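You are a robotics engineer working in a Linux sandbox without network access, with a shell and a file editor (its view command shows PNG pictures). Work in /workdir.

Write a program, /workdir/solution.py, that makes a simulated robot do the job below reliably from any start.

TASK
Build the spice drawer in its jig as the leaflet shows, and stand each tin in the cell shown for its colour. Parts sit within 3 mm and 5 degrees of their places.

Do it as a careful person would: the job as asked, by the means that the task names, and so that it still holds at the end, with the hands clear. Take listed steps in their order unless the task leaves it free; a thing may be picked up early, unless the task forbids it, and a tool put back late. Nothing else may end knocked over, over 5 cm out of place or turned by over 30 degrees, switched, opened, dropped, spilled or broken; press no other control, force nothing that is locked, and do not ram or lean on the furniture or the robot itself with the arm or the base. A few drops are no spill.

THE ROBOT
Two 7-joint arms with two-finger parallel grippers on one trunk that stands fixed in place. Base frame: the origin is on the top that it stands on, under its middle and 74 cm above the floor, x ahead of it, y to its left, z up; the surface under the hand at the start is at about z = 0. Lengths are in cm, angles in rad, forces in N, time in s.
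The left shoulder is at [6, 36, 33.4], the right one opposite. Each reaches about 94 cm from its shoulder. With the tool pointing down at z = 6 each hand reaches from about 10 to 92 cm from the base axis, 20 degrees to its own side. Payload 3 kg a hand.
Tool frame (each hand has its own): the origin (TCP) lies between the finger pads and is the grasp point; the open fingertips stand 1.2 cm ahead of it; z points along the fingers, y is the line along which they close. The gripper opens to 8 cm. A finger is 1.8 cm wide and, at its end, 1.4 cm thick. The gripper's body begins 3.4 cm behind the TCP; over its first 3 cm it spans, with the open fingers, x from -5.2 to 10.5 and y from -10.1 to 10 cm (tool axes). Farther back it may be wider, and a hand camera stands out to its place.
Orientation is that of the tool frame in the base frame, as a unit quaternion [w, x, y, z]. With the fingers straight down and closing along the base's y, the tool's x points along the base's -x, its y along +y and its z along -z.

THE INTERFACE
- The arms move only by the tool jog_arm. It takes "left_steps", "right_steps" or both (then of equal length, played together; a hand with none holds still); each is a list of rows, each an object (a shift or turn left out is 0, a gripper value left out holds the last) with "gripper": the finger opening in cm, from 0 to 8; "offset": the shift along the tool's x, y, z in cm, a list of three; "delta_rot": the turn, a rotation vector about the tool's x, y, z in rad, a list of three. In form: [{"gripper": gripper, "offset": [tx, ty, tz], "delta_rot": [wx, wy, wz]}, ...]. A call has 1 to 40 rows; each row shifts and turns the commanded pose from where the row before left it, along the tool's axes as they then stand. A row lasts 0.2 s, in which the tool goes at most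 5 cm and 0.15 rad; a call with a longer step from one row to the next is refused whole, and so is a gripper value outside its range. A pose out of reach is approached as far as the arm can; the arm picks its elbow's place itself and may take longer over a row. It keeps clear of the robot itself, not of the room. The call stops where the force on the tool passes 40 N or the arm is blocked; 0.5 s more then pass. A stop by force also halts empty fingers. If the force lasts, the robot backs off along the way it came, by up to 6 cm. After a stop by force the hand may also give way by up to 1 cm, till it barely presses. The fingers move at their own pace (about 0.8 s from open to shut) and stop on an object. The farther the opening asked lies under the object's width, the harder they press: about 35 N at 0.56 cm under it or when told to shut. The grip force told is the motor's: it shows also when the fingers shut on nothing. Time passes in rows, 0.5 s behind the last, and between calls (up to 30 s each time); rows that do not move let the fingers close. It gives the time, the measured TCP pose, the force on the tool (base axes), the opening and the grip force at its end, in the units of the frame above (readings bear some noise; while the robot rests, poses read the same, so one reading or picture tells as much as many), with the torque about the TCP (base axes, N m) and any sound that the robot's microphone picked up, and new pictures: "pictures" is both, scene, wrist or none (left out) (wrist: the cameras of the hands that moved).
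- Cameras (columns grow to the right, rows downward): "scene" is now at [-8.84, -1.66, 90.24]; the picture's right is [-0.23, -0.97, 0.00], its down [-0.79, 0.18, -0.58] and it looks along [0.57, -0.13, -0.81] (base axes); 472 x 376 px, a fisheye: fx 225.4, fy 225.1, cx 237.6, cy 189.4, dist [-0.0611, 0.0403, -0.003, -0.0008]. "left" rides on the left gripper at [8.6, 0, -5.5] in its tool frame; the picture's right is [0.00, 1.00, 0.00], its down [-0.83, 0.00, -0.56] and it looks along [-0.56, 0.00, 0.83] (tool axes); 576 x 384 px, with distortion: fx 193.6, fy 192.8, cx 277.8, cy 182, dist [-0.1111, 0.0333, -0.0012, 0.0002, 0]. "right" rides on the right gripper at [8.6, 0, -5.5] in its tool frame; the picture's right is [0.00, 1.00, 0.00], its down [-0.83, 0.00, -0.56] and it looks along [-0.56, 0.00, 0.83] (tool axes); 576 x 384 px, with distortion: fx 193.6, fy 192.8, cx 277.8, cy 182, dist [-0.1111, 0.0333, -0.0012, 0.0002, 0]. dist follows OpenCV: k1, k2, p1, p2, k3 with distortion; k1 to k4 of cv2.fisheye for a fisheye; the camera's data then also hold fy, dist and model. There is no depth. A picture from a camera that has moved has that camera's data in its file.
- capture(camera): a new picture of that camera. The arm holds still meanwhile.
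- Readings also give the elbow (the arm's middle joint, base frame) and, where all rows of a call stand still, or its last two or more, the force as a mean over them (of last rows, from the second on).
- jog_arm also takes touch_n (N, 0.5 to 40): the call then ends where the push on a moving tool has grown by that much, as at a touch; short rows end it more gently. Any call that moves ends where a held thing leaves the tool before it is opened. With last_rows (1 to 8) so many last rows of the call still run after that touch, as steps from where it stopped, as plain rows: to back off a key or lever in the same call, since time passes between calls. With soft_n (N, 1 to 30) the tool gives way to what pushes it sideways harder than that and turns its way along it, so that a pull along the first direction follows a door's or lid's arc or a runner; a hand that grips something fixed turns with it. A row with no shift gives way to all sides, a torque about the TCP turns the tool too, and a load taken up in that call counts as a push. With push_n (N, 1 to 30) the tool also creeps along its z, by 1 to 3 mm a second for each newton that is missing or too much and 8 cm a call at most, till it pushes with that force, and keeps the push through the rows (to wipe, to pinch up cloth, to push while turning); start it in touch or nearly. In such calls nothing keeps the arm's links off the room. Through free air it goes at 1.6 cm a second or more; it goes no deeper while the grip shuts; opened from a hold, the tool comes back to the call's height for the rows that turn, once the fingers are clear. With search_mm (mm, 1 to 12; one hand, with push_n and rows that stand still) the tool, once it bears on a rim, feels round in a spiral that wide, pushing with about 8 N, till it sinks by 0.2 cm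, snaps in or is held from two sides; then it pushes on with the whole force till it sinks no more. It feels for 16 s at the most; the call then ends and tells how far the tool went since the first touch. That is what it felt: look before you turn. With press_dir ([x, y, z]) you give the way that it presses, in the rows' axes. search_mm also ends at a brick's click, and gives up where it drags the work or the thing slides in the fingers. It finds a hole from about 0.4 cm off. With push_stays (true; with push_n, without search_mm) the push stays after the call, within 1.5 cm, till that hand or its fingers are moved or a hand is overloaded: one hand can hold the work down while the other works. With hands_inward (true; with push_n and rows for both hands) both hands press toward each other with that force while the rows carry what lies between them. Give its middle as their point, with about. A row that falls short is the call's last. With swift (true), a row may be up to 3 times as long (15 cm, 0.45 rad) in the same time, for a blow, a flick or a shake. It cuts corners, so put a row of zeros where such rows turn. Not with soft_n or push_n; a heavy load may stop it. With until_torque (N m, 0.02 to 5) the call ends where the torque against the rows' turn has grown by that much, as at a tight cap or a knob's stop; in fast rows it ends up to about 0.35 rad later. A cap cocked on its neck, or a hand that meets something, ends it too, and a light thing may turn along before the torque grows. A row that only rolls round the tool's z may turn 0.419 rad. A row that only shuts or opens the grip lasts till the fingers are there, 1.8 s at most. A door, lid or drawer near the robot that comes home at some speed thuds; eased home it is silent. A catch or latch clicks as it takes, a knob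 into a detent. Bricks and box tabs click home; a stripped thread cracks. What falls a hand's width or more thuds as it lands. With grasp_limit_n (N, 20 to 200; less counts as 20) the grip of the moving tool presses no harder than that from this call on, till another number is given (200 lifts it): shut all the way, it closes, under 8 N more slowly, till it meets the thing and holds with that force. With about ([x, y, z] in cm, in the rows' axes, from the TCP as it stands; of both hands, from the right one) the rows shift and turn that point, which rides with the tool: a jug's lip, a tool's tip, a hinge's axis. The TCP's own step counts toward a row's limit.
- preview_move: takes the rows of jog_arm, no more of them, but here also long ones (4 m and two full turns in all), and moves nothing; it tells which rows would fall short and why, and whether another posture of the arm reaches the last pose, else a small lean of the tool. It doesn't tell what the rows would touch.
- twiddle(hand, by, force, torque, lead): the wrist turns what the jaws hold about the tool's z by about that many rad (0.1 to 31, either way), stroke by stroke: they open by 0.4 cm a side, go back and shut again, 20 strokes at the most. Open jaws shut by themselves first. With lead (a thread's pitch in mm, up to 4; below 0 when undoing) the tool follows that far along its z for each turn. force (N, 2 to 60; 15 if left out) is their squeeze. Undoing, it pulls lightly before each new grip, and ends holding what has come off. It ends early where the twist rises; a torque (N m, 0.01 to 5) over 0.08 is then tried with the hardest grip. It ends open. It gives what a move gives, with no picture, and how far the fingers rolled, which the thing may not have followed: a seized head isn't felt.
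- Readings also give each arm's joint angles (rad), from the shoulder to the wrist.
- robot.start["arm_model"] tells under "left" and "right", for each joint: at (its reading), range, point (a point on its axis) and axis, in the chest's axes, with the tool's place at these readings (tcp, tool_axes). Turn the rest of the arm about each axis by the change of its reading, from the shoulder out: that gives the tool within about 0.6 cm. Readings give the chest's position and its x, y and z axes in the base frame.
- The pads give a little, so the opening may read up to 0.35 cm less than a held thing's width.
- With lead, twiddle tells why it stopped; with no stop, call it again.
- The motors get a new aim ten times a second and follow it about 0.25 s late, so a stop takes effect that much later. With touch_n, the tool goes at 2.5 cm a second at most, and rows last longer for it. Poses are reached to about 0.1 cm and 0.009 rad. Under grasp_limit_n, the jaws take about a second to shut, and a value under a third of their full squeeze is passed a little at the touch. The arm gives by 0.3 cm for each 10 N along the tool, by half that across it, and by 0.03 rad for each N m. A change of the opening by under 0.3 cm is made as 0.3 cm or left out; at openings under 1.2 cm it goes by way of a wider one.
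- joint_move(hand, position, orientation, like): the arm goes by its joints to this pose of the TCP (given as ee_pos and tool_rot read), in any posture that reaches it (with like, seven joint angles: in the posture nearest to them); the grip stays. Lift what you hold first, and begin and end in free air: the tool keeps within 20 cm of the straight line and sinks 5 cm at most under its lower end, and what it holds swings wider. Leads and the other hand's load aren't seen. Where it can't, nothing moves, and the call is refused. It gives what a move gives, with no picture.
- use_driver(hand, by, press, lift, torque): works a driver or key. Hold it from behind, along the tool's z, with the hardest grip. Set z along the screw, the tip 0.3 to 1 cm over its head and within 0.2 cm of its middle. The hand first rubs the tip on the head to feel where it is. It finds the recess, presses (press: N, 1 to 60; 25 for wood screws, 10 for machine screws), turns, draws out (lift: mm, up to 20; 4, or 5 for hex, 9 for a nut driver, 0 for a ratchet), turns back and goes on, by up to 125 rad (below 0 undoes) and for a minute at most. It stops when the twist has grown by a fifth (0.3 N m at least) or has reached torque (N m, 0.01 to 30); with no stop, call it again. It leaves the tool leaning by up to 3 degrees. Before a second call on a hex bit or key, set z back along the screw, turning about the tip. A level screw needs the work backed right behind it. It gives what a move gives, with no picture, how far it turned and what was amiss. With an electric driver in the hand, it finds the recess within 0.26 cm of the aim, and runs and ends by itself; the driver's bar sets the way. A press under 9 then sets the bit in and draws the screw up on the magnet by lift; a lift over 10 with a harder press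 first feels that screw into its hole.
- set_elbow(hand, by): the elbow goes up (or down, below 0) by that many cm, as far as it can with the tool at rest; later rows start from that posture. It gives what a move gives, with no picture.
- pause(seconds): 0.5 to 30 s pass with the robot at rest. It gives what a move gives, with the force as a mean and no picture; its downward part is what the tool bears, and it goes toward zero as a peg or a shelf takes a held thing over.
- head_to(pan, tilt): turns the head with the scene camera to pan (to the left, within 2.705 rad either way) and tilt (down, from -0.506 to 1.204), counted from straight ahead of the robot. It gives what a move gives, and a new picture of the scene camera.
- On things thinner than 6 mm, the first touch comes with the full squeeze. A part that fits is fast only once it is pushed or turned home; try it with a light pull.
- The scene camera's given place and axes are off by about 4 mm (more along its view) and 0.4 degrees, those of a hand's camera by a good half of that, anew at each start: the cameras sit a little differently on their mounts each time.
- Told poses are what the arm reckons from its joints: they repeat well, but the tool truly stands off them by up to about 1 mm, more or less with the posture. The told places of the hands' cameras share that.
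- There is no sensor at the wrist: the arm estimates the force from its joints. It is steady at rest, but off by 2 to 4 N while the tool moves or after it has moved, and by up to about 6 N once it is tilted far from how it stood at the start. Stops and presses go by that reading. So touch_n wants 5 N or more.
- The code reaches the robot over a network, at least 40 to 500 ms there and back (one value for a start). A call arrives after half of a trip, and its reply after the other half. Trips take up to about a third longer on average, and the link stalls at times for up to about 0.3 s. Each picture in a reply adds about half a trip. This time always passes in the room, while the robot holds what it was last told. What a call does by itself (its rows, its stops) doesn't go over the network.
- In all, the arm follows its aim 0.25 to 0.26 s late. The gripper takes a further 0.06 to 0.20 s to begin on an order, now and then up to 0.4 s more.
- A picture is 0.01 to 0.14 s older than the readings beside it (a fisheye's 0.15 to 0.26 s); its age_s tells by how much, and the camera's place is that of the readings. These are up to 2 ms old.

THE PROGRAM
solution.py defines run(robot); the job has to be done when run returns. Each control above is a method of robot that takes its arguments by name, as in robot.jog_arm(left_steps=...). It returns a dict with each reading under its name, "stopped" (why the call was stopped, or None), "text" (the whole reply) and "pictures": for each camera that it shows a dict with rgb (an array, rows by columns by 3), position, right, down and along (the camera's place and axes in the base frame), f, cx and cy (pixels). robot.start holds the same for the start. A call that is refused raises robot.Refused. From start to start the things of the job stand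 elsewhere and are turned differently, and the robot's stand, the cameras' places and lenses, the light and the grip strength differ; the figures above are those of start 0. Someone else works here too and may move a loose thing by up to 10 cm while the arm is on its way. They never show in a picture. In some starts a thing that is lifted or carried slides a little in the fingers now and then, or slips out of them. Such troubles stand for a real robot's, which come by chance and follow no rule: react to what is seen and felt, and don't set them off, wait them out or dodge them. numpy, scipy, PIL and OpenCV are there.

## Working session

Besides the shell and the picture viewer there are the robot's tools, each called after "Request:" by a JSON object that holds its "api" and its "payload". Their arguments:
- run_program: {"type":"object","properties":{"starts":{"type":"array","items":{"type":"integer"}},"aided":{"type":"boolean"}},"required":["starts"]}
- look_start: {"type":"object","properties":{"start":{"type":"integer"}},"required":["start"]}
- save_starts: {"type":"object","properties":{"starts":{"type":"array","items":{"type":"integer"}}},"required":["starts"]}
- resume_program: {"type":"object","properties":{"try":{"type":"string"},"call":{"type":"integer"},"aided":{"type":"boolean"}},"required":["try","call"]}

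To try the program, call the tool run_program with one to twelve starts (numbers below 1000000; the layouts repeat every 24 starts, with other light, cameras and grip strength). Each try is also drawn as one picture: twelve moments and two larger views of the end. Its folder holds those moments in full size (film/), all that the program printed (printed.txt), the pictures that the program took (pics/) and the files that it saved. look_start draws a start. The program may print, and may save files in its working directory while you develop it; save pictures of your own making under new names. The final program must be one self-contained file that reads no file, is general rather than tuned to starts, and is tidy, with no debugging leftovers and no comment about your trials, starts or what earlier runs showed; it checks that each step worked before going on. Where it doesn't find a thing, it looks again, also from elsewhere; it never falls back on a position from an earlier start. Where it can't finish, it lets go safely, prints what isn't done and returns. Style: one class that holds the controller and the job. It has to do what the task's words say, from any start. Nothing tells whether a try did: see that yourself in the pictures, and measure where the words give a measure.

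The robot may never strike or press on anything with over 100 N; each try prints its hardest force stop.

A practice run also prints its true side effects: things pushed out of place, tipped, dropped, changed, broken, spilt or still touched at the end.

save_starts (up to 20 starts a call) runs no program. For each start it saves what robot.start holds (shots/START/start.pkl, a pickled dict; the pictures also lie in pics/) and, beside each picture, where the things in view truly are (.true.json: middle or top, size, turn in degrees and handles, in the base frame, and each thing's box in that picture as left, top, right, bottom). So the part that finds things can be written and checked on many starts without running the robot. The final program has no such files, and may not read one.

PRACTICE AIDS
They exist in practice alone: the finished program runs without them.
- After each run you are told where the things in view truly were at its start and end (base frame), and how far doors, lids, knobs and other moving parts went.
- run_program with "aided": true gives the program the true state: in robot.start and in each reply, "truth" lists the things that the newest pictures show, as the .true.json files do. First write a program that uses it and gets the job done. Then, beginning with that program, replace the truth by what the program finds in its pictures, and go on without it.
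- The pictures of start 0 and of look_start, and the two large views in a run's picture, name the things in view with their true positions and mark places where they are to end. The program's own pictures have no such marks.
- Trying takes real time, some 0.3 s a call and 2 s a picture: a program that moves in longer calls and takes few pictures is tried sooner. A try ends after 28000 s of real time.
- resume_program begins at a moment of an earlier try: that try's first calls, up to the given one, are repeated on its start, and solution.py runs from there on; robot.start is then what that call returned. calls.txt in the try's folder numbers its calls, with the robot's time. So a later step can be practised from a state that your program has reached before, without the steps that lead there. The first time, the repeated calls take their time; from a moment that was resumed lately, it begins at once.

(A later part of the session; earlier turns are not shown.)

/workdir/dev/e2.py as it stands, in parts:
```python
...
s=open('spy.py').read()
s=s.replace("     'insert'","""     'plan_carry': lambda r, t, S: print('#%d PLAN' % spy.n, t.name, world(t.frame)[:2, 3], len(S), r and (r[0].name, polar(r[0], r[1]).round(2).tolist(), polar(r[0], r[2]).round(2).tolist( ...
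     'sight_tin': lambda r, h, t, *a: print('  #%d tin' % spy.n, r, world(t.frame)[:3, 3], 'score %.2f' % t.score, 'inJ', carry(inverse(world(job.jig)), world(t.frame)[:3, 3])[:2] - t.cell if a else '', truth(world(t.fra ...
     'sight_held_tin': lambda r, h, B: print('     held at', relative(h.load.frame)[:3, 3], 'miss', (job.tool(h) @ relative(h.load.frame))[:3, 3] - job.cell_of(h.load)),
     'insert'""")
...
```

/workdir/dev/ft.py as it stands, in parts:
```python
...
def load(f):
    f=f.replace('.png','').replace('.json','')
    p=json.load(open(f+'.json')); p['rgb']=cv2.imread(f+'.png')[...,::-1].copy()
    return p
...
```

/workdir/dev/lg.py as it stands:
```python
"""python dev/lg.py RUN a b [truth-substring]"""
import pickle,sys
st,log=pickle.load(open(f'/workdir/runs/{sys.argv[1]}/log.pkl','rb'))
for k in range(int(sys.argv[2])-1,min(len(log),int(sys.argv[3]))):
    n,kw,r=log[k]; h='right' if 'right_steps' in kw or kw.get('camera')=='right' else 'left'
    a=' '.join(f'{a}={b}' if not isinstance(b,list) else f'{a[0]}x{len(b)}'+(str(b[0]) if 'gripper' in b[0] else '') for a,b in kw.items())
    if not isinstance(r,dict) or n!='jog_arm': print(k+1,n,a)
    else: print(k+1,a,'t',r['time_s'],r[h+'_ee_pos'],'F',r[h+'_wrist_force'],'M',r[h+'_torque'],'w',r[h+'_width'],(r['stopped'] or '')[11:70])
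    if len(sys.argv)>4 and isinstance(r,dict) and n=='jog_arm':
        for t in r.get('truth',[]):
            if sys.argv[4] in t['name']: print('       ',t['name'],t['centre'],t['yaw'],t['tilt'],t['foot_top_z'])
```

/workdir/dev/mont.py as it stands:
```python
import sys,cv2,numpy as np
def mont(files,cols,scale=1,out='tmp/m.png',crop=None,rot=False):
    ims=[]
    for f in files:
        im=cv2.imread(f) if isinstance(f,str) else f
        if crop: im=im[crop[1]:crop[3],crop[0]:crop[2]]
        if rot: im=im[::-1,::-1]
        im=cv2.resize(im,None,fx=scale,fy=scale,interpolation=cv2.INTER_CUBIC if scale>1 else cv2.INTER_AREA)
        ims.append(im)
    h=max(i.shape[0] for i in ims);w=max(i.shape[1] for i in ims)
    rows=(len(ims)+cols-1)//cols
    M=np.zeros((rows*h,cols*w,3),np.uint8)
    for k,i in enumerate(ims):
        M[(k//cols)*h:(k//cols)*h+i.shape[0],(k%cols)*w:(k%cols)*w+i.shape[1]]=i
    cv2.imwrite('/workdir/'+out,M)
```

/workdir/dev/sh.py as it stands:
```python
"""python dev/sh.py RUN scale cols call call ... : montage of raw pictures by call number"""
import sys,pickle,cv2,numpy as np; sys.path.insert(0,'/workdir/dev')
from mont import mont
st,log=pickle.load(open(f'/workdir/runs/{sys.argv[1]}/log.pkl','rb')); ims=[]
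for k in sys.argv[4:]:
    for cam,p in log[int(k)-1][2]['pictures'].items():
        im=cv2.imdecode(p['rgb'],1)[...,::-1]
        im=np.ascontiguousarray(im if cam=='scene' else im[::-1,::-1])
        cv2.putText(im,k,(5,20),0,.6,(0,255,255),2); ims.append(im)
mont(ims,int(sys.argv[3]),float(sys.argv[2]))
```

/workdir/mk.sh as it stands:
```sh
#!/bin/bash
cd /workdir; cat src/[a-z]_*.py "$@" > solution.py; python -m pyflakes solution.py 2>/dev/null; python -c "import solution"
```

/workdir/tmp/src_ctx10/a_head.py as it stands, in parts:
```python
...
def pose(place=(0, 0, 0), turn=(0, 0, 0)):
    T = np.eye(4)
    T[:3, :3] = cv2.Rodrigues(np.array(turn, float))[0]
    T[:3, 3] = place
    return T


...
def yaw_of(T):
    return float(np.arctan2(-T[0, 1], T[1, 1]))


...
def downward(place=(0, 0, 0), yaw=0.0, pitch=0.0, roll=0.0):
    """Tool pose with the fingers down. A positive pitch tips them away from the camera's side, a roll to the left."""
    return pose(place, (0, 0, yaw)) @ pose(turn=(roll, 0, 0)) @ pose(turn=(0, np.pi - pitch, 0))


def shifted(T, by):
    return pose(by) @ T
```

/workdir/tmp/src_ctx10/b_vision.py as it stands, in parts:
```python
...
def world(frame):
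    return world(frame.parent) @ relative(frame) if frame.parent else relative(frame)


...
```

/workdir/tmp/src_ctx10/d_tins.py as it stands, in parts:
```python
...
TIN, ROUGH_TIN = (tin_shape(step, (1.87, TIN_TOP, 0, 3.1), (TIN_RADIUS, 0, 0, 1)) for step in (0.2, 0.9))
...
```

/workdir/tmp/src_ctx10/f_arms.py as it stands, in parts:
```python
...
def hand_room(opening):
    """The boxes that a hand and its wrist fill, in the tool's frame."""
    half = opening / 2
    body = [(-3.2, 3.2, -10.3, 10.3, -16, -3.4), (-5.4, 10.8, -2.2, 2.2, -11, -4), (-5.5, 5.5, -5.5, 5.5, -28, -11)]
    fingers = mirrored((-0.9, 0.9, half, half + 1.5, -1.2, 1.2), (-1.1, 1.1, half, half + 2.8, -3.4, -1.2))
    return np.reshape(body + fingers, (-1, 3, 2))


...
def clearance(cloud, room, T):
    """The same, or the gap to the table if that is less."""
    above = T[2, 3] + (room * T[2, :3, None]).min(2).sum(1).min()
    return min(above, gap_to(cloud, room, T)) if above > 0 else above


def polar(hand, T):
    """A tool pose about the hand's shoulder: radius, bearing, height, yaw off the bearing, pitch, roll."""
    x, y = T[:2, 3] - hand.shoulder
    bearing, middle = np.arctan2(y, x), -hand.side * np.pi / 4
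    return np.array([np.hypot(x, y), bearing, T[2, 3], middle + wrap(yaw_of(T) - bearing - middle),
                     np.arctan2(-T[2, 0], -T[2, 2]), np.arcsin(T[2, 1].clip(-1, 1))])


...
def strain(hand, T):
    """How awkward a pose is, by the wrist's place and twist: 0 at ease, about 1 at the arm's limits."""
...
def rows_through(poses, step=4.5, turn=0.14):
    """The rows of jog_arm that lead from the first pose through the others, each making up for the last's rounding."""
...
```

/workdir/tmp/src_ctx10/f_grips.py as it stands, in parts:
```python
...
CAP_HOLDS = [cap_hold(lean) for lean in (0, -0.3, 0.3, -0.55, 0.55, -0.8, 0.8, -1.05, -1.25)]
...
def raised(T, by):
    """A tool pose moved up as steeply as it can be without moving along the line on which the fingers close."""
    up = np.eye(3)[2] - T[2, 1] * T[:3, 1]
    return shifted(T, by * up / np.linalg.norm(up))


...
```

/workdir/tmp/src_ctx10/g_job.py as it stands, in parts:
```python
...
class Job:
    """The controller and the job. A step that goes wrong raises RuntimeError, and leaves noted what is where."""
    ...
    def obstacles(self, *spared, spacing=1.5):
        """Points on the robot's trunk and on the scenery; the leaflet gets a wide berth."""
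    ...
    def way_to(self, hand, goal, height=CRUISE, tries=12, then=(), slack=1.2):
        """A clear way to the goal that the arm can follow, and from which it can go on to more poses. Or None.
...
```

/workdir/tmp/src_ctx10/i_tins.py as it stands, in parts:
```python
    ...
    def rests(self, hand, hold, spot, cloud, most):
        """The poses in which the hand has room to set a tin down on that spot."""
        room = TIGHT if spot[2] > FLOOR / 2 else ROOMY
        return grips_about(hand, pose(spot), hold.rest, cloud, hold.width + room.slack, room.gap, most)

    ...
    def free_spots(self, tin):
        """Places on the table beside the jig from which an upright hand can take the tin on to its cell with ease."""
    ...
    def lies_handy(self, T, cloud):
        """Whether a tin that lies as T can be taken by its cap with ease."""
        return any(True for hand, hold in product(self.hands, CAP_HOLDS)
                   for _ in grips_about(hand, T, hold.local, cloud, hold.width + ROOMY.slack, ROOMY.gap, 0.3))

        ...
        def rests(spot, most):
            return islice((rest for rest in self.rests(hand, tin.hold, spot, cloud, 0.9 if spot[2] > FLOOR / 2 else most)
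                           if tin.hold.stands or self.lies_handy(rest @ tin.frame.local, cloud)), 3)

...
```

```bash
cd /workdir && sed -n '/DROP tin for cell 9/,/#1100/p' runs/032_start76/trace.txt | cut -c1-200 | awk '!/preview/ || (c++<12)' | head -50; python dev/lg.py 032_start76 1020 1100 | grep -v 'preview_move\|capture' | cut -c1-170 | tail -12;  python dev/lg.py 032_start76 1330 1372 | grep -v 'preview_move\|capture' | cut -c1-170 | head
```

```text
#1018 DROP tin for cell 9 [ 31.83 -18.09  16.46]
#1020 TROUBLE the tin for cell 9 has slipped out of the fingers merit 0.59
#1036 MATCH tin for cell 9 [ 33.74 -18.67] merit 0.78 [ 36.7  -19.94   2.27] yaw -9 tilt 91 
#1039 PLAN tin for cell 9 [ 33.28 -19.49   2.31] right [34.22  0.49  2.87 -0.62 -0.01  0.17] open 6.4 strain 0.16 2
  #1042 took right w 4.49 tool in thing [ -0.51   0.     3.     0.   157.08   0.  ]
  #1043 STOP stopped in row 9 (right hand): the held thing left the tool; the commanded pose is now the measured one [36.06, -20.8, 7.59] [-0.4, 1.1, -1.8]
#1043 TROUBLE the tin for cell 9 has slipped out of the fingers merit 0.44
  #1045 preview row 1: the arm would meet the robot's body; short by 3.1 cm and 0.0 ra
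  #1046 preview row 1: the arm would meet the robot's body; short by 3.1 cm and 0.0 ra
  #1047 preview row 1: the arm would meet the robot's body; short by 3.1 cm and 0.0 ra
  #1048 preview row 1: the arm would meet the robot's body; short by 3.1 cm and 0.0 ra
  #1049 preview row 1: the arm would meet the robot's body; short by 3.1 cm and 0.0 ra
  #1050 preview row 1: the arm would meet the robot's body; short by 3.1 cm and 0.0 ra
  #1051 preview row 1: the arm would meet the robot's body; short by 3.1 cm and 0.0 ra
  #1052 preview row 1: the arm would meet the robot's body; short by 3.1 cm and 0.0 ra
  #1053 preview row 1: the arm would meet the robot's body; short by 3.1 cm and 0.0 ra
  #1054 preview row 1: the arm would meet the robot's body; short by 3.1 cm and 0.0 ra
  #1055 preview row 1: the arm would meet the robot's body; short by 3.1 cm and 0.0 ra
  #1056 preview row 1: the arm would meet the robot's body; short by 3.1 cm and 0.0 ra
#1080 MATCH tin for cell 9 [ 33.09 -20.32] merit 0.00 [ 36.51 -20.77   7.08] yaw -8 tilt 91 
1026 rx11 t 1744.8 [39.65, -28.34, 21.01] F [-1.1, -0.1, 1.1] M [0.01, -0.1, 0.01] w 0.0 
1029 rx6 t 1747.0 [32.92, -14.28, 21.0] F [-0.1, 0.4, 0.3] M [0.01, -0.17, -0.09] w 0.0 
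1032 rx7 t 1749.5 [33.39, -1.92, 21.07] F [-0.4, 0.7, 1.1] M [-0.21, -0.11, -0.06] w 0.0 
1035 rx7 t 1752.1 [45.57, -17.58, 20.92] F [-1.2, 3.5, 1.5] M [-0.35, -0.04, 0.14] w 0.0 
1038 rx1{'gripper': 6.3999999999999995} t 1762.5 [45.57, -17.56, 20.92] F [-1.3, 3.5, 1.5] M [-0.33, -0.02, 0.14] w 6.45 
1039 rx11 t 1766.2 [36.08, -20.84, 7.78] F [0.9, -0.3, 0.3] M [0.01, 0.05, 0.06] w 6.45 
1040 rx1 t 1767.4 [36.32, -20.37, 5.13] F [0.5, -0.1, 0.1] M [0.0, -0.03, 0.2] w 6.45 
1041 rx5 touch_n=10 t 1771.2 [36.25, -20.03, 2.77] F [1.5, 0.2, 2.1] M [-0.22, 0.13, 0.23] w 6.45 
1042 rx1{'gripper': 0.0} t 1772.9 [36.24, -20.04, 2.77] F [1.3, 0.3, 2.1] M [-0.22, 0.1, 0.21] w 4.49 
1043 rx9 t 1775.2 [36.06, -20.8, 7.59] F [-0.4, 1.1, -1.8] M [-0.13, -0.21, 0.03] w 0.97 row 9 (right hand): the held thing left the tool; the comma
1044 rx1{'gripper': 0.0} t 1776.0 [36.06, -20.8, 7.58] F [-0.4, 1.4, -1.4] M [-0.13, -0.15, 0.02] w 0.0 
1081 rx1{'gripper': 0.0} t 1782.7 [36.06, -20.8, 7.58] F [-0.5, 1.3, -1.4] M [-0.13, -0.17, -0.01] w 0.0 
1361 rx40 t 1833.8 [36.05, -20.83, 7.87] F [0.0, 2.1, -1.2] M [-0.22, -0.09, -0.09] w 0.0 
1362 rx40 t 1834.6 [36.05, -20.81, 7.87] F [0.0, 2.1, -1.2] M [-0.22, -0.09, -0.08] w 0.0 
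1363 rx40 t 1835.5 [36.05, -20.81, 7.87] F [0.0, 2.0, -1.2] M [-0.22, -0.09, -0.1] w 0.0 
1364 rx40 t 1836.3 [36.05, -20.81, 7.87] F [0.0, 1.9, -1.1] M [-0.19, -0.09, -0.09] w 0.0 
1365 rx40 t 1837.2 [36.05, -20.81, 7.87] F [0.0, 2.0, -1.1] M [-0.22, -0.09, -0.07] w 0.0 
1366 rx40 t 1846.5 [32.45, -64.65, 40.06] F [1.2, 0.4, -1.2] M [-0.17, -0.01, 0.0] w 0.0 
1367 rx3 t 1847.7 [30.08, -61.98, 34.97] F [1.6, -0.3, -0.1] M [-0.01, 0.04, 0.13] w 0.0 
1369 lx1{'gripper': 5.6} t 1849.3 [30.02, 62.09, 34.94] F [-0.7, 2.2, 0.8] M [-0.14, -0.23, 0.32] w 5.56 
1370 lx27 t 1855.4 [12.9, 4.76, 11.96] F [-0.8, 0.1, 0.5] M [-0.04, -0.29, 0.36] w 5.56 
1372 lx1 t 1856.5 [13.04, 4.52, 9.12] F [-0.6, -1.1, -0.1] M [-0.05, -0.05, 0.39] w 5.56 
```

```bash
cd /workdir && sed -n '/DROP tin for cell 2/,/GIVEUP/p' runs/032_start77/trace.txt | grep -v 'changed by'| cut -c1-200 | awk '!/preview/ || (c++<6)' | head -50; echo;  sed -n '/DROP tin for cell 2/,$p' runs/032_start80/trace.txt | grep -v 'changed by' | cut -c1-200 | awk '!/preview/ || (c++<6)' | head -70
```

```text
#444 DROP tin for cell 2 [50.39 -8.91 16.48]
#446 TROUBLE the tin for cell 2 has slipped out of the fingers merit 0.70
#459 MATCH tin for cell 2 [50.41 -8.91] merit 0.68 [ 45.14 -32.1    2.28] yaw -46 tilt 89 
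#472 MATCH tin for cell 2 [ 45.14 -32.1 ] merit 0.73 [ 45.2  -32.3    2.18] yaw 133 tilt 89 
#475 PLAN tin for cell 10 [ 41.12 -34.26  -0.  ] right [35.16  0.05  6.6   0.47 -0.   -0.  ] open 5.6 strain 0.00 1
  #476 tin right [ 40.9  -34.58   0.01] moved [-0.22 -0.32] merit 0.65 inJ  
  #479 took right w 3.7 tool in thing [ -0.     0.     6.6    0.   314.16   0.  ]
  #481 SOUND ['heard: thud']
#481 DROP tin for cell 10 [ 50.06 -47.96  16.53]
#483 TROUBLE the tin for cell 10 has slipped out of the fingers merit 0.65
#496 MATCH tin for cell 10 [ 50.   -47.93] merit 0.75 [ 44.84 -49.25   2.23] yaw -144 tilt 90 
#499 PLAN tin for cell 2 [ 42.84 -29.78   2.15] right [38.13  0.13  2.75 -0.95  0.01  0.17] open 6.4 strain 0.07 1
  #502 took right w 4.49 tool in thing [ -0.5    0.     1.47   0.   157.08   0.  ]
#503 TROUBLE the tin for cell 2 cannot be carried anywhere merit 0.44
#503 TROUBLE the tin for cell 2 cannot be carried anywhere merit 0.44
  #505 over [ 42.02 -33.92   0.02] [36.15  0.06  9.43  2.21 -0.    0.  ]
#510 TROUBLE the tin for cell 2 lies on the table and may have rolled merit 0.44
#523 MATCH tin for cell 2 [ 42.94 -35.05] merit 0.80 [ 40.88 -32.33   2.28] yaw 132 tilt 91 
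#526 PLAN tin for cell 2 [ 43.15 -34.93   2.32] right [35.33  0.09  2.88  2.19 -0.01  0.  ] open 6.4 strain 0.08 1
  #529 took right w 4.44 tool in thing [ -0.56   0.     3.05   0.   157.08   0.  ]
#530 TROUBLE the tin for cell 2 cannot be carried anywhere merit 0.49
  #532 over [ 42.03 -31.92   0.02] [36.24  0.11  9.42  2.15 -0.    0.  ]
#537 TROUBLE the tin for cell 2 lies on the table and may have rolled merit 0.49
#537 GIVEUP tin for cell 2

#405 DROP tin for cell 2 [ 39.95 -10.49  16.45]
#407 TROUBLE the tin for cell 2 has slipped out of the fingers merit 0.66
#420 MATCH tin for cell 2 [ 39.87 -10.64] merit 0.41 [ 39.05 -16.68   8.7 ] yaw 77 tilt 146 
#433 MATCH tin for cell 2 [ 39.05 -16.68] merit 0.45 [ 38.2  -14.88   8.6 ] yaw -125 tilt 166 
#446 MATCH tin for cell 2 [33.87 -5.64] merit 0.47 [ 38.75 -15.05   8.45] yaw 43 tilt 165 
#459 MATCH tin for cell 2 [ 38.75 -15.05] merit 0.44 [ 38.33 -15.1    8.62] yaw -152 tilt 169 
#472 MATCH tin for cell 2 [ 39.87 -30.64] merit 0.40 [ 38.31 -14.94   8.12] yaw 106 tilt 161 
#485 MATCH tin for cell 2 [ 38.31 -14.94] merit 0.44 [ 38.1  -15.1    8.67] yaw -173 tilt 170 
#501 MATCH tin for cell 2 [39.87  9.36] merit 0.23 [53.56 13.33  3.78] yaw -82 tilt 130 
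  #513 preview row 10: the arm would meet the other arm; short by 2.5 cm and 0.0 rad;
  #514 preview row 15: the arm would meet the other arm; short by 1.0 cm and 0.0 rad;
#520 MATCH tin for cell 2 [ 21.87 -10.64] merit 0.37 [ 41.08 -15.64  10.11] yaw 178 tilt 96 
#533 MATCH tin for cell 2 [ 41.08 -15.64] merit 0.48 [ 38.4  -15.05   8.4 ] yaw -139 tilt 170 
#543 MATCH tin for cell 2 [ 53.87 -10.64] merit 0.53 [ 37.85 -16.28   9.19] yaw -121 tilt 83 
#556 MATCH tin for cell 2 [ 37.85 -16.28] merit 0.44 [ 38.3  -14.92   8.64] yaw -130 tilt 168 
#569 MATCH tin for cell 2 [ 25.87 -40.64] merit 0.12 [ 16.03 -35.92   9.18] yaw -52 tilt 67 
#582 MATCH tin for cell 2 [ 49.87 -48.64] merit 0.17 [ 35.   -28.08   7.92] yaw 67 tilt 33 
#582 TROUBLE the tin for cell 2 is not found merit 0.00
#582 GIVEUP tin for cell 2
#585 PLAN tin for cell 3 [ 23.8  -17.59  -0.  ] right [25.61  0.8   6.81  0.07 -0.3   0.  ] open 5.6 strain 0.31 1
  #586 tin right [ 23.84 -17.59   0.03] moved [ 0.04 -0.  ] merit 0.59 inJ  
  #589 took right w 3.69 tool in thing [   0.03    0.      6.83   -0.   -284.16   -0.  ]
  #591 over [39.1   6.98  0.71] [54.23  0.92 14.04  0.48 -0.29 -0.  ]
  #598 tin right [39.1   6.9   0.79] moved [-0.08 -0.06] merit 0.62 inJ [-0.06 -0.04] 
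#601 PLAN tin for cell 4 [ 42.88 -41.51  -0.  ] right [37.29 -0.15  6.6   0.5  -0.   -0.  ] open 5.6 strain 0.00 1
  #602 tin right [ 42.95 -41.57   0.01] moved [ 0.07 -0.06] merit 0.70 inJ  
  #605 took right w 3.69 tool in thing [ -0.01   0.     6.65   0.   314.16   0.  ]
  #607 SOUND ['heard: thud']
#607 DROP tin for cell 4 [ 47.07 -23.    16.44]
#609 TROUBLE the tin for cell 4 has slipped out of the fingers merit 0.70
#622 MATCH tin for cell 4 [ 47.07 -23.01] merit 0.70 [ 45.89 -22.9    2.26] yaw 121 tilt 89 
#625 PLAN tin for cell 6 [ 52.18 -26.3   -0.  ] right [47.19  0.21  6.6   0.49  0.   -0.  ] open 5.6 strain 0.00 1
  #626 tin right [ 52.26 -26.22   0.02] moved [0.07 0.08] merit 0.69 inJ  
  #629 took right w 3.72 tool in thing [  0.07   0.     6.64   0.   314.16   0.  ]
  #631 over [ 42.75 -43.06  -0.09] [37.35 -0.19 12.98  0.54 -0.    0.  ]
#639 PLAN tin for cell 9 [ 40.13 -27.61  -0.  ] right [35.15  0.24  6.6   0.46 -0.    0.  ] open 5.6 strain 0.00 1
  #640 tin right [ 39.82 -27.51   0.  ] moved [-0.31  0.1 ] merit 0.59 inJ  
  #643 took right w 3.69 tool in thing [ -0.04   0.     6.57   0.   314.16   0.  ]
  #645 SOUND ['heard: thud']
#645 DROP tin for cell 9 [ 44.78 -35.01  13.04]
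#647 TROUBLE the tin for cell 9 has slipped out of the fingers merit 0.59
#660 MATCH tin for cell 9 [ 44.8  -34.99] merit 0.71 [ 44.05 -34.39   3.41] yaw -157 tilt 0 
#663 PLAN tin for cell 8 [ 37.88 -17.11  -0.  ] right [37.06  0.53  6.6   0.51 -0.    0.  ] open 5.6 strain 0.00 1
  #664 tin right [ 37.64 -17.53  -0.01] moved [-0.24 -0.42] merit 0.38 inJ  
  #665 STOP stopped in row 1 (right hand): the force on the tool passed its limit at 44 N (the readings are from after the [38.11, -17.11, 10.39] [0.0, -0.8, 2.5]
  #668 STOP stopped in row 2 (right hand): the force on the tool passed its limit at 64 N (the readings are from after the [38.72, -16.76, 10.42] [-0.2, -1.0, 1.4]
#668 TROUBLE the tin for cell 8 is not between the fingers merit 0.38
#681 MATCH tin for cell 8 [ 37.64 -17.53] merit 0.64 [ 38.02 -16.98   3.5 ] yaw -143 tilt 1 
#684 PLAN tin for cell 8 [ 38.02 -16.98   0.  ] right [37.24  0.54  6.6   0.34  0.    0.  ] open 5.6 strain 0.01 2
  #685 tin right [ 37.98 -17.04   0.01] moved [-0.04 -0.07] merit 0.73 inJ  
  #688 took right w 3.72 tool in thing [  0.01   0.     6.63   0.   314.16   0.  ]
  #690 over [ 36.78 -27.05  -0.08] [32.14  0.28 12.98  0.42 -0.   -0.  ]
#698 PLAN tin for cell 4 [ 47.76 -25.8    2.2 ] right [42.09  0.32  2.85  0.25 -0.17  0.02] open 7.7 strain 0.01 1
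  #701 took right w 6.88 tool in thing [ -0.     0.68   3.45 157.08   0.     0.  ]
#702 TROUBLE the tin for cell 4 cannot be carried anywhere merit 0.73
#702 TROUBLE the tin for cell 4 cannot be carried anywhere merit 0.73
#702 TROUBLE the tin for cell 4 cannot be carried anywhere merit 0.73
#702 GIVEUP tin for cell 4
```

```bash
cd /workdir && export OMP_NUM_THREADS=1 OPENBLAS_NUM_THREADS=1; cat dev/ft.py | head -30; cat > dev/snap.py <<'E'
"""snap.py RUN CALL... : replay with the run's own solution.py; pickle the job's state as it is when these calls are about to be made"""
import sys, pickle, copy, cv2, contextlib, io
run_, stops = sys.argv[1], [int(a) for a in sys.argv[2:]]
G = {'__name__': 'sol'}; exec(compile(open(f'/workdir/runs/{run_}/solution.py').read(), 'solution.py', 'exec'), G)
class Done(BaseException): pass
class Tape:
    class Refused(Exception): pass
    def __init__(s): s.start, s.log = pickle.load(open(f'/workdir/runs/{run_}/log.pkl', 'rb')); s.k = 0
    def __getattr__(s, name):
        def call(**kw):
            if s.k + 1 in stops:
                state = {k: v for k, v in vars(G['JOB']).items() if k != 'robot' and not callable(v)}
                pickle.dump(state, open(f'/workdir/tmp/st_{run_}_{s.k + 1}.pkl', 'wb')); print('saved', s.k + 1, file=sys.stderr)
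            if s.k + 1 >= max(stops): raise Done()
            n, _, r = s.log[s.k]
            if n != name: print('DIVERGED at', s.k + 1, n, name, file=sys.stderr); raise Done()
            s.k += 1
            if isinstance(r, str): raise s.Refused(r)
            for p in r.get('pictures', {}).values():
                if p['rgb'].ndim < 3: p['rgb'] = cv2.imdecode(p['rgb'], 1)
            return r
        return call
with contextlib.redirect_stdout(io.StringIO()):
    try: G['run'](G['Spy'](Tape()))
    except Done: pass
E
(python dev/snap.py 032_start77 504 524 & python dev/snap.py 032_start74 393 400 & wait; python dev/snap.py 032_start80 408 703 &  python dev/snap.py 032_start76 1045 & wait); python dev/sh.py 032_start80 0.8 2 411 414 417 420
```

```text
import sys,glob,json,os,pickle,time; sys.path.insert(0,'/workdir/dev')
exec(compile(''.join(open(_f).read() for _f in sorted(glob.glob('/workdir/src/[a-z]_*.py'))),'/workdir/solution.py','exec'))
from mont import mont
np.set_printoptions(precision=3,suppress=True,linewidth=170)
def load(f):
    f=f.replace('.png','').replace('.json','')
    p=json.load(open(f+'.json')); p['rgb']=cv2.imread(f+'.png')[...,::-1].copy()
    return p
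def start(i): return pickle.load(open(f'/workdir/shots/{i}/start.pkl','rb'))
def told_mount(d,h):
    T=pose(d[h+'_ee_pos']); T[:3,:3]=Rotation.from_matrix(np.array(d['arm_model'][h]['tool_axes']).T).as_matrix()
    return inverse(T)@told_pose(d['pictures'][h])
def handview(f,M,mp,w,sig=(.05,.05,.05,.0015,.0015,.0015)):
    p=load(f); tool=make_frame(told_pose(p)@inverse(M),play=make_play(sig),shape=gripper_shape(w))
    v=make_view(p,make_frame(M,tool,mp),tool); v.name=f
    return v
def sceneview(f):
    p=load(f) if isinstance(f,str) else f
    return make_view(p,make_frame(told_pose(p),play=make_play((.4,.4,.5,.005,.005,.005))))
def overlay(v,s=2,reach=3,rot=True):
    im=cv2.resize(np.clip(v.rgb,0,255).astype(np.uint8)[...,::-1],None,fx=s,fy=s,interpolation=cv2.INTER_CUBIC)
    for b,(P,A,L) in zip(v.bodies,visible_edges(v) if v.bodies else []):
        if not len(P): continue
        T=world(b); px,n=edge_normals(v,carry(T,P),A@T[:3,:3].T); o,t=snap(v,px,n,reach)
        for a,nn,oo,tt in zip(px,n,o,t):
            c=(0,255,0) if abs(oo)<1.2 and tt>.15 else (0,0,255) if tt>.15 else (255,0,0)
            f=lambda q:tuple(int(round(x*16)) for x in (q+.5)*s-.5)
            cv2.circle(im,f(a),18,c,-1,cv2.LINE_AA,4)
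            if tt>.15: cv2.line(im,f(a),f(a+nn*oo),(0,255,255),1,cv2.LINE_AA,4)
    return im[::-1,::-1].copy() if rot and not v.fisheye else im
Still running in the background as job /tmp/bash_jobs.1000/705666c9b6cd (pid 10093).saved 393
saved 400
saved 504
saved 524
saved 408
```

View /workdir/tmp/m.png

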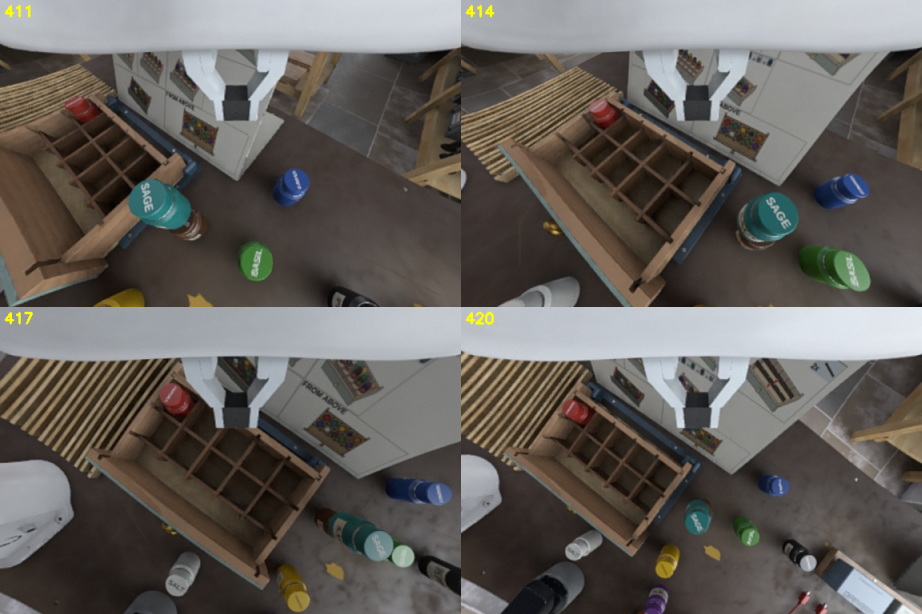

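```bash
cd /workdir && export OMP_NUM_THREADS=1 OPENBLAS_NUM_THREADS=1; cat /tmp/bash_jobs.1000/705666c9b6cd/stderr; cat >> dev/ft.py <<'E'
class Yes:
    class Refused(Exception): pass
    def preview_move(s, **k): return {'text': 'fine'}
def state(name):
    job = Job.__new__(Job); vars(job).update(pickle.load(open(f'/workdir/tmp/st_{name}.pkl', 'rb'))); job.robot = Yes()
    for t in job.tins:
        t.shape = TIN
        if t.frame: t.frame.shape = TIN
    return job
E
cat > dev/z1.py <<'E'
exec(open('/workdir/dev/ft.py').read())
for name,k in (('032_start77_524',1),('032_start74_393',0)):
    job=state(name); tin=job.tins[k]; T=world(tin.frame); cloud=job.obstacles(tin,spacing=.7)
    print(name,T[:3,3],T[:3,2],[world(t.frame)[:2,3].round() for t in job.tins if t.frame and t is not tin])
    for hold in CAP_HOLDS:
        for hand in job.hands:
            G=[T@pose(turn=(0,0,a))@hold.local for a in np.arange(36)*np.pi/18]
            G=[g for g in G if abs(g[2,1])<.1 and g[2,2]<-.3]
            for g in G[:2]: print(hand.name,polar(hand,g),'strain %.2f'%strain(hand,g),'clear',np.array([clearance(cloud,hand_room(5.6),raised(g,u)) for u in (0,2,5,10)]))
E
python dev/z1.py
```

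```text
saved 393
saved 400
saved 504
saved 524
saved 408
saved 1045
saved 703
032_start77_524 [ 43.149 -34.926   2.317] [-0.657  0.754 -0.011] [array([45., 14.]), array([ 18., -37.]), array([  7., -13.]), array([ 25., -36.]), array([ 40., -43.]), array([ 39., -20.]), array([ 18., -10.]), array([ 51., -35.]), array([ 48., -47.])]
left [73.37  -1.11   2.239  0.256  1.032  0.   ] strain 0.37 clear [-4.978 -2.978  0.     1.67 ]
right [33.219  0.19   2.239 -1.044  1.032  0.   ] strain 0.08 clear [-4.978 -2.978  0.     1.67 ]
left [73.37  -1.11   2.239 -2.886 -1.032  0.   ] strain 0.74 clear [-0.343  0.     0.     3.765]
right [33.219  0.19   2.239  2.097 -1.032  0.   ] strain 0.08 clear [-0.343  0.     0.     3.765]
left [73.381 -1.11   2.239  0.256  0.782  0.   ] strain 0.36 clear [-2.534 -0.534  0.771  3.408]
right [33.225  0.19   2.239 -1.044  0.782  0.   ] strain 0.28 clear [-2.534 -0.534  0.771  3.408]
left [73.381 -1.11   2.239 -2.886 -0.782  0.   ] strain 0.74 clear [0.    0.    0.771 5.029]
right [33.225  0.19   2.239  2.098 -0.782  0.   ] strain 0.28 clear [0.    0.    0.771 5.029]
left [73.482 -1.11   2.241  0.256  0.532  0.   ] strain 0.32 clear [0.    0.073 1.868 5.183]
right [33.278  0.187  2.241 -1.041  0.532  0.   ] strain 0.38 clear [0.    0.073 1.868 5.183]
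left [73.622 -1.109  2.242  0.255  0.332  0.   ] strain 0.23 clear [0.49  1.142 2.865 6.671]
right [33.351  0.183  2.242 -1.037  0.332  0.   ] strain 0.34 clear [0.49  1.142 2.865 6.671]
032_start74_393 [ 33.197 -34.028   2.443] [-0.009  0.999 -0.034] [array([ 59., -25.]), array([ 19., -12.]), array([20., -5.]), array([ 43., -45.]), array([ 40., -20.]), array([20., 13.]), array([ 47., -30.]), array([ 27., -18.]), array([ 18., -29.])]
left [68.724 -1.165  2.209 -0.397  1.055  0.   ] strain 0.01 clear [-5.211 -3.211 -0.211  1.416]
right [28.547  0.316  2.209 -1.878  1.055  0.   ] strain 0.74 clear [-5.211 -3.211 -0.211  1.416]
left [68.724 -1.165  2.209 -3.539 -1.055  0.   ] strain 1.37 clear [-0.514  0.     0.     3.894]
right [28.547  0.316  2.209  1.264 -1.055  0.   ] strain 0.04 clear [-0.514  0.     0.     3.894]
left [68.734 -1.165  2.209 -0.397  0.805  0.   ] strain 0.01 clear [-2.801 -0.801  0.669  1.965]
right [28.544  0.315  2.209 -1.877  0.805  0.   ] strain 0.73 clear [-2.801 -0.801  0.669  1.965]
left [68.734 -1.165  2.209 -3.539 -0.805  0.   ] strain 1.37 clear [0.    0.    0.669 4.969]
right [28.544  0.315  2.209  1.264 -0.805  0.   ] strain 0.04 clear [0.    0.    0.669 4.969]
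left [68.83  -1.166  2.213 -0.397  0.555  0.   ] strain 0.01 clear [-0.076  0.     1.67   3.782]
right [28.513  0.312  2.213 -1.874  0.555  0.   ] strain 0.73 clear [-0.076  0.     1.67   3.782]
left [68.964 -1.166  2.218 -0.396  0.355  0.   ] strain 0.13 clear [0.338 1.033 2.037 5.795]
right [28.47   0.307  2.218 -1.869  0.355  0.   ] strain 0.73 clear [0.338 1.033 2.037 5.795]
```

```bash
cd /workdir && export OMP_NUM_THREADS=1 OPENBLAS_NUM_THREADS=1; sed -n 40,119p src/d_tins.py | grep -n -A12 'def stands\|def tidied'; cat > dev/z1.py <<'E'
exec(open('/workdir/dev/ft.py').read())
for name in ('032_start77_504','032_start74_400','032_start80_703'):
    job=state(name); hand=job.right; tin=hand.load; cloud=job.obstacles(spacing=.7)
    if not tin: print(name,'no load'); continue
    S=job.free_spots(tin); print(name,len(S),'spots', np.array(S)[:8,:2].round().tolist())
    for s in S[:14]:
        R=list(job.rests(hand,tin.hold,s,cloud,.9)); H=[r for r in R if job.lies_handy(r@tin.frame.local,cloud)]
        W=[job.way_to(hand,shifted(r,(0,0,6.5)),16.5,6,[r]) is not None for r in H]
        print(s.round(),len(R),len(H),sum(W))
E
python dev/z1.py
```

```text
4:def stands(T):
5-    return T[2, 2] > 0.99
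6-
7-
8:def tidied(T):
9-    """A tin's measured pose with its y level, and set upright and on the table or the drawer's floor if it nearly is."""
10-    x, y, z = T[:3, 2]
11-    if stands(T):
12-        foot = carry(T, (0, 0, TIN_TOP / 2)) - (0, 0, TIN_TOP / 2)
13-        return pose((*foot[:2], next((level for level in (0, FLOOR) if abs(foot[2] - level) < 0.4), foot[2])))
14-    return pose(T[:3, 3], (0, 0, np.arctan2(y, x))) @ pose(turn=(0, np.arccos(z) if z > -0.99 else np.pi, 0))
15-
16-
17-def facing(view, tin, shape=TIN):
18-    """The tin as a body for this view."""
19-    x, y, _ = carry(inverse(world(tin)), eye_of(view))
20-    return make_frame(pose(turn=(0, 0, np.arctan2(y, x))), tin, shape=shape)
032_start77_504 36 spots [[40.0, -32.0], [42.0, -30.0], [40.0, -30.0], [44.0, -28.0], [48.0, -26.0], [46.0, -26.0], [48.0, -24.0], [42.0, -32.0]]
[ 40. -32.   0.] 6 0 0
[ 42. -30.   0.] 6 0 0
[ 40. -30.   0.] 6 0 0
[ 44. -28.   0.] 8 0 0
[ 48. -26.   0.] 4 0 0
[ 46. -26.   0.] 7 0 0
[ 48. -24.   0.] 0 0 0
[ 42. -32.   0.] 4 0 0
[ 50. -26.   0.] 2 0 0
[ 42. -34.   0.] 4 1 1
[ 42. -28.   0.] 5 0 0
[ 46. -28.   0.] 9 0 0
[ 44. -30.   0.] 4 0 0
[ 46. -24.   0.] 1 0 0
032_start74_400 36 spots [[50.0, -21.0], [50.0, -39.0], [48.0, -21.0], [48.0, -19.0], [50.0, -41.0], [50.0, -23.0], [50.0, -19.0], [42.0, -37.0]]
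[ 50. -21.  -0.] 1 0 0
[ 50. -39.  -0.] 5 0 0
[ 48. -21.  -0.] 2 0 0
[ 48. -19.  -0.] 0 0 0
[ 50. -41.  -0.] 3 0 0
[ 50. -23.  -0.] 1 0 0
[ 50. -19.  -0.] 0 0 0
[ 42. -37.  -0.] 0 0 0
[ 48. -39.  -0.] 1 0 0
[ 44. -37.  -0.] 0 0 0
[ 48. -23.  -0.] 0 0 0
[ 40. -29.  -0.] 2 0 0
[ 50. -43.  -0.] 0 0 0
[ 50. -37.  -0.] 0 0 0
032_start80_703 16 spots [[41.0, -19.0], [39.0, -19.0], [45.0, -25.0], [35.0, -19.0], [37.0, -19.0], [45.0, -27.0], [43.0, -21.0], [41.0, -21.0]]
[ 41. -19.  -0.] 0 0 0
[ 39. -19.  -0.] 6 0 0
[ 45. -25.  -0.] 1 0 0
[ 35. -19.  -0.] 6 0 0
[ 37. -19.  -0.] 4 0 0
[ 45. -27.  -0.] 0 0 0
[ 43. -21.  -0.] 3 0 0
[ 41. -21.  -0.] 0 0 0
[ 43. -23.  -0.] 0 0 0
[ 45. -23.  -0.] 1 0 0
[ 33. -19.  -0.] 6 0 0
[ 43. -19.  -0.] 0 0 0
[ 31. -19.  -0.] 3 0 0
[ 29. -19.  -0.] 4 0 0
```

```bash
cd /workdir && python - <<'E'
import pickle
s,log=pickle.load(open('runs/032_start76/log.pkl','rb'))
for n in (1026,1029,1032,1035,1039,1042,1043,1361,1365,1366):
    r=log[n-1][2]; print(n,r['right_ee_pos'],r['right_joint angles'],r['right_elbow'],[l[:150] for l in r['text'].split('\n') if 'reach' in l])
print(log[1044][2]['text'][:600]); print(log[1044][1]['right_steps'][:3]); print(s['arm_model']['right']['range'])
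E
```

```text
1026 [39.65, -28.34, 21.01] [0.97, -0.508, -0.792, 2.773, -0.485, 0.901, 0.101] [4.99, -47.8, 63.8] []
1029 [32.92, -14.28, 21.0] [1.239, -0.435, -0.604, 2.779, -0.312, 0.857, 0.333] [8.1, -44.29, 64.91] []
1032 [33.39, -1.92, 21.07] [1.403, 0.22, -0.585, 2.126, 0.222, 1.435, 0.077] [12.8, -23.29, 62.7] []
1035 [45.57, -17.58, 20.92] [1.182, 0.265, -0.757, 2.115, 0.101, 1.436, -0.194] [16.61, -25.19, 62.31] []
1039 [36.08, -20.84, 7.78] [2.382, -0.133, -1.927, 2.939, 0.386, 0.075, 0.194] [16.4, -35.21, 64.29] []
1042 [36.24, -20.04, 2.77] [2.162, -0.735, -2.161, 2.712, -1.618, 0.417, 1.618] [25.41, -52.58, 53.8] []
1043 [36.06, -20.8, 7.59] [1.92, -0.599, -1.895, 2.82, -1.332, 0.401, 1.401] [20.21, -52.12, 57.99] []
1361 [36.05, -20.83, 7.87] [1.899, -0.597, -1.873, 2.826, -1.314, 0.407, 1.389] [19.8, -52.18, 58.18] ["right hand out of reach, approached as far as the arm can: row 1 (row 1: the arm would meet the robot's body; short by 3.3 cm and 0.0 rad)"]
1365 [36.05, -20.81, 7.87] [1.899, -0.597, -1.873, 2.826, -1.314, 0.407, 1.389] [19.8, -52.18, 58.18] ["right hand out of reach, approached as far as the arm can: row 1 (row 1: the arm would meet the robot's body; short by 4.0 cm and 0.0 rad)"]
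1366 [32.45, -64.65, 40.06] [0.527, -1.127, -0.918, 2.346, -0.81, 1.658, 0.417] [-13.5, -54.9, 51.51] []
right hand would fall short: row 1, 2, 3, 4 (row 1: the arm would meet the robot's body; short by 3.1 cm and 0.0 rad; another posture of the arm reaches the last pose)
[{'offset': [0.04, 0.58, -3.3], 'delta_rot': [0.0, 0.0, 0.0]}, {'offset': [0.04, 0.58, -3.31], 'delta_rot': [-0.0, -0.0, -0.0]}, {'offset': [0.04, 0.58, -3.3], 'delta_rot': [-0.0, -0.0, -0.0]}]
[[-2.86234, 2.86234], [-1.72788, 1.72788], [-2.86234, 2.86234], [0.10472, 3.03687], [-2.86234, 2.86234], [-0.57596, 3.12414], [-3.64774, 2.07694]]
```

```bash
cd /workdir && cat > dev/e1.py <<'E'
def run(robot):
    now = robot.start
    def tool():
        w, *axis = now['right_tool_rot']; return pose(now['right_ee_pos'], Rotation.from_quat([*axis, w]).as_rotvec())
    def pv(label, *P):
        t = robot.preview_move(right_steps=rows_through([tool(), *P], 400, 7))['text']; print(label, t[:150])
    def tests():
        T = tool()
        for d in ((0, 0, 0), (2, 1, 0), (4, 2, 0), (-2, -1, 0), (1, -3, 0), (-1, 3, 0)):
            pv(str(d), *[shifted(T, np.array(d) * min(k, 2) / 2 + (0, 0, 3 * k)) for k in (1, 2, 3, 4)])
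        U = downward(T[:3, 3], yaw_of(T))
        pv('level', *[shifted(U, (0, 0, 3 * k)) for k in (0.3, 1, 2, 3, 4)])
        pv('fine', *[shifted(T, (0, 0, 0.5 * k)) for k in range(1, 25)])
    tests()
    for by in (6, -12):
        now = robot.set_elbow(hand='right', by=by); print('elbow', now['right_joint angles'], now['right_elbow'], now['right_ee_pos']); tests()
E
./mk.sh dev/e1.py
```

```text
(no output)
```

Request:
{"api": "resume_program", "payload": {"try": "032_start76", "call": 1044}}

```text
start 76: the program ran to its end; ended at 1782 s after 26 calls; force stops 0; side effects: none; picture: runs/033_start76/film.png
truly, at the start (base frame, cm): drawer side middle [37.1, 28.5, 3.2], turned 0.0 degrees; drawer side middle [37.1, 32.2, 3.2], turned 0.0 degrees; drawer back middle [37.5, 35.9, 3.2], turned 0.0 degrees; long divider middle [37.5, 39.6, 2.4], turned 0.0 degrees; long divider middle [37.5, 43.3, 2.4], turned 0.0 degrees; short divider middle [29.0, 47.0, 2.4], turned 0.0 degrees; short divider middle [29.0, 50.7, 2.4], turned 0.0 degrees; short divider middle [45.9, 47.0, 2.4], turned 0.0 degrees; short divider middle [45.9, 50.7, 2.4], turned 0.0 degrees; paprika tin middle [43.0, -38.4, 3.5], turned 115.0 degrees; sage tin middle [7.8, -14.3, 3.5], turned 70.0 degrees; turmeric tin middle [19.9, 13.1, 3.5], turned -162.0 degrees; pepper tin middle [43.1, -27.4, 3.5], turned -135.0 degrees; mace tin middle [31.5, -27.1, 3.5], turned 11.0 degrees; juniper tin middle [23.1, -28.5, 3.5], turned 91.0 degrees; salt tin middle [52.0, -32.1, 3.5], turned 9.0 degrees
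truly, at the end (base frame, cm): drawer side middle [39.7, 22.3, 3.4], turned 0.0 degrees; drawer side middle [39.5, -8.3, 3.4], turned 0.0 degrees; drawer back middle [47.6, 6.9, 3.4], turned -90.0 degrees; long divider middle [41.3, 6.9, 2.6], turned -90.0 degrees; long divider middle [35.3, 7.0, 2.6], turned -90.0 degrees; short divider middle [40.7, 10.0, 2.6], turned 0.0 degrees; short divider middle [40.8, 16.0, 2.6], turned 0.0 degrees; short divider middle [40.7, -2.0, 2.6], turned 0.0 degrees; short divider middle [40.7, 4.0, 2.6], turned 0.0 degrees; paprika tin middle [44.3, 19.1, 4.3], turned 169.0 degrees; sage tin middle [44.6, 12.8, 4.3], turned 153.0 degrees; turmeric tin middle [44.3, 7.1, 4.3], turned -77.0 degrees; pepper tin middle [44.2, 0.9, 4.3], turned -95.0 degrees; mace tin middle [44.2, -5.0, 4.3], turned -47.0 degrees; juniper tin middle [38.3, 19.1, 4.3], turned 117.0 degrees; salt tin middle [38.2, 13.0, 4.3], turned 147.0 degrees
 -3, 0) right hand would fall short: row 1, 2, 3, 4 (row 1: the arm would meet the robot's body; short by 3.1 cm and 0.0 rad; another posture of the arm reach
(-1, 3, 0) right hand would fall short: row 1, 2, 3, 4 (row 1: the arm would meet the robot's body; short by 3.0 cm and 0.0 rad; another posture of the arm reach
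level every row is in reach
fine right hand would fall short: row 3, 4, 5, 6, 7, 8, 9, 10, 11, 12, 13, 14, 15, 16, 17, 18, 19, 20, 21, 22, 23, 24 (row 3: the arm would meet the robot'
elbow [1.97, -0.511, -1.929, 2.831, -1.25, 0.319, 1.358] [20.09, -49.6, 59.5] [36.08, -20.83, 7.59]
(0, 0, 0) right hand would fall short: row 1, 2, 3, 4 (row 1: the arm would meet the robot's body; short by 3.0 cm and 0.0 rad; another posture of the arm reach
(2, 1, 0) every row is in reach
(4, 2, 0) every row is in reach
(-2, -1, 0) right hand would fall short: row 1, 2, 3, 4 (row 1: the arm would meet the robot's body; short by 3.2 cm and 0.0 rad; another posture of the arm reach
(1, -3, 0) right hand would fall short: row 1, 2, 3, 4 (row 1: the arm would meet the robot's body; short by 3.4 cm and 0.0 rad; another posture of the arm reach
(-1, 3, 0) right hand would fall short: row 1, 2, 3, 4 (row 1: the arm would meet the robot's body; short by 3.4 cm and 0.0 rad; another posture of the arm reach
level every row is in reach
fine right hand would fall short: row 3, 4, 5, 6, 7, 8, 9, 10, 11, 12, 13, 14, 15, 16, 17, 18, 19, 20, 21, 22, 23, 24 (row 3: the arm would meet the robot'
elbow [1.763, -0.998, -1.819, 2.805, -1.555, 0.78, 1.468] [19.12, -61.61, 48.79] [36.06, -20.82, 7.59]
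(0, 0, 0) right hand would fall short: row 1, 2, 3, 4 (row 1: the arm would meet the robot's body; short by 2.1 cm and 0.0 rad; another posture of the arm reach
(2, 1, 0) every row is in reach
(4, 2, 0) every row is in reach
(-2, -1, 0) right hand would fall short: row 1, 2, 3, 4 (row 1: the arm would meet the robot's body; short by 2.8 cm and 0.0 rad; another posture of the arm reach
(1, -3, 0) right hand would fall short: row 1, 2, 3, 4 (row 1: the arm would meet the robot's body; short by 2.6 cm and 0.0 rad; another posture of the arm reach
(-1, 3, 0) right hand would fall short: row 1, 2, 3, 4 (row 1: the arm would meet the robot's body; short by 2.1 cm and 0.0 rad; another posture of the arm reach
level every row is in reach
fine right hand would fall short: row 3, 4, 5, 6, 7, 8, 9, 10, 11, 12, 13, 14, 15, 16, 17, 18, 19, 20, 21, 22, 23, 24 (row 3: the arm would meet the robot'
```

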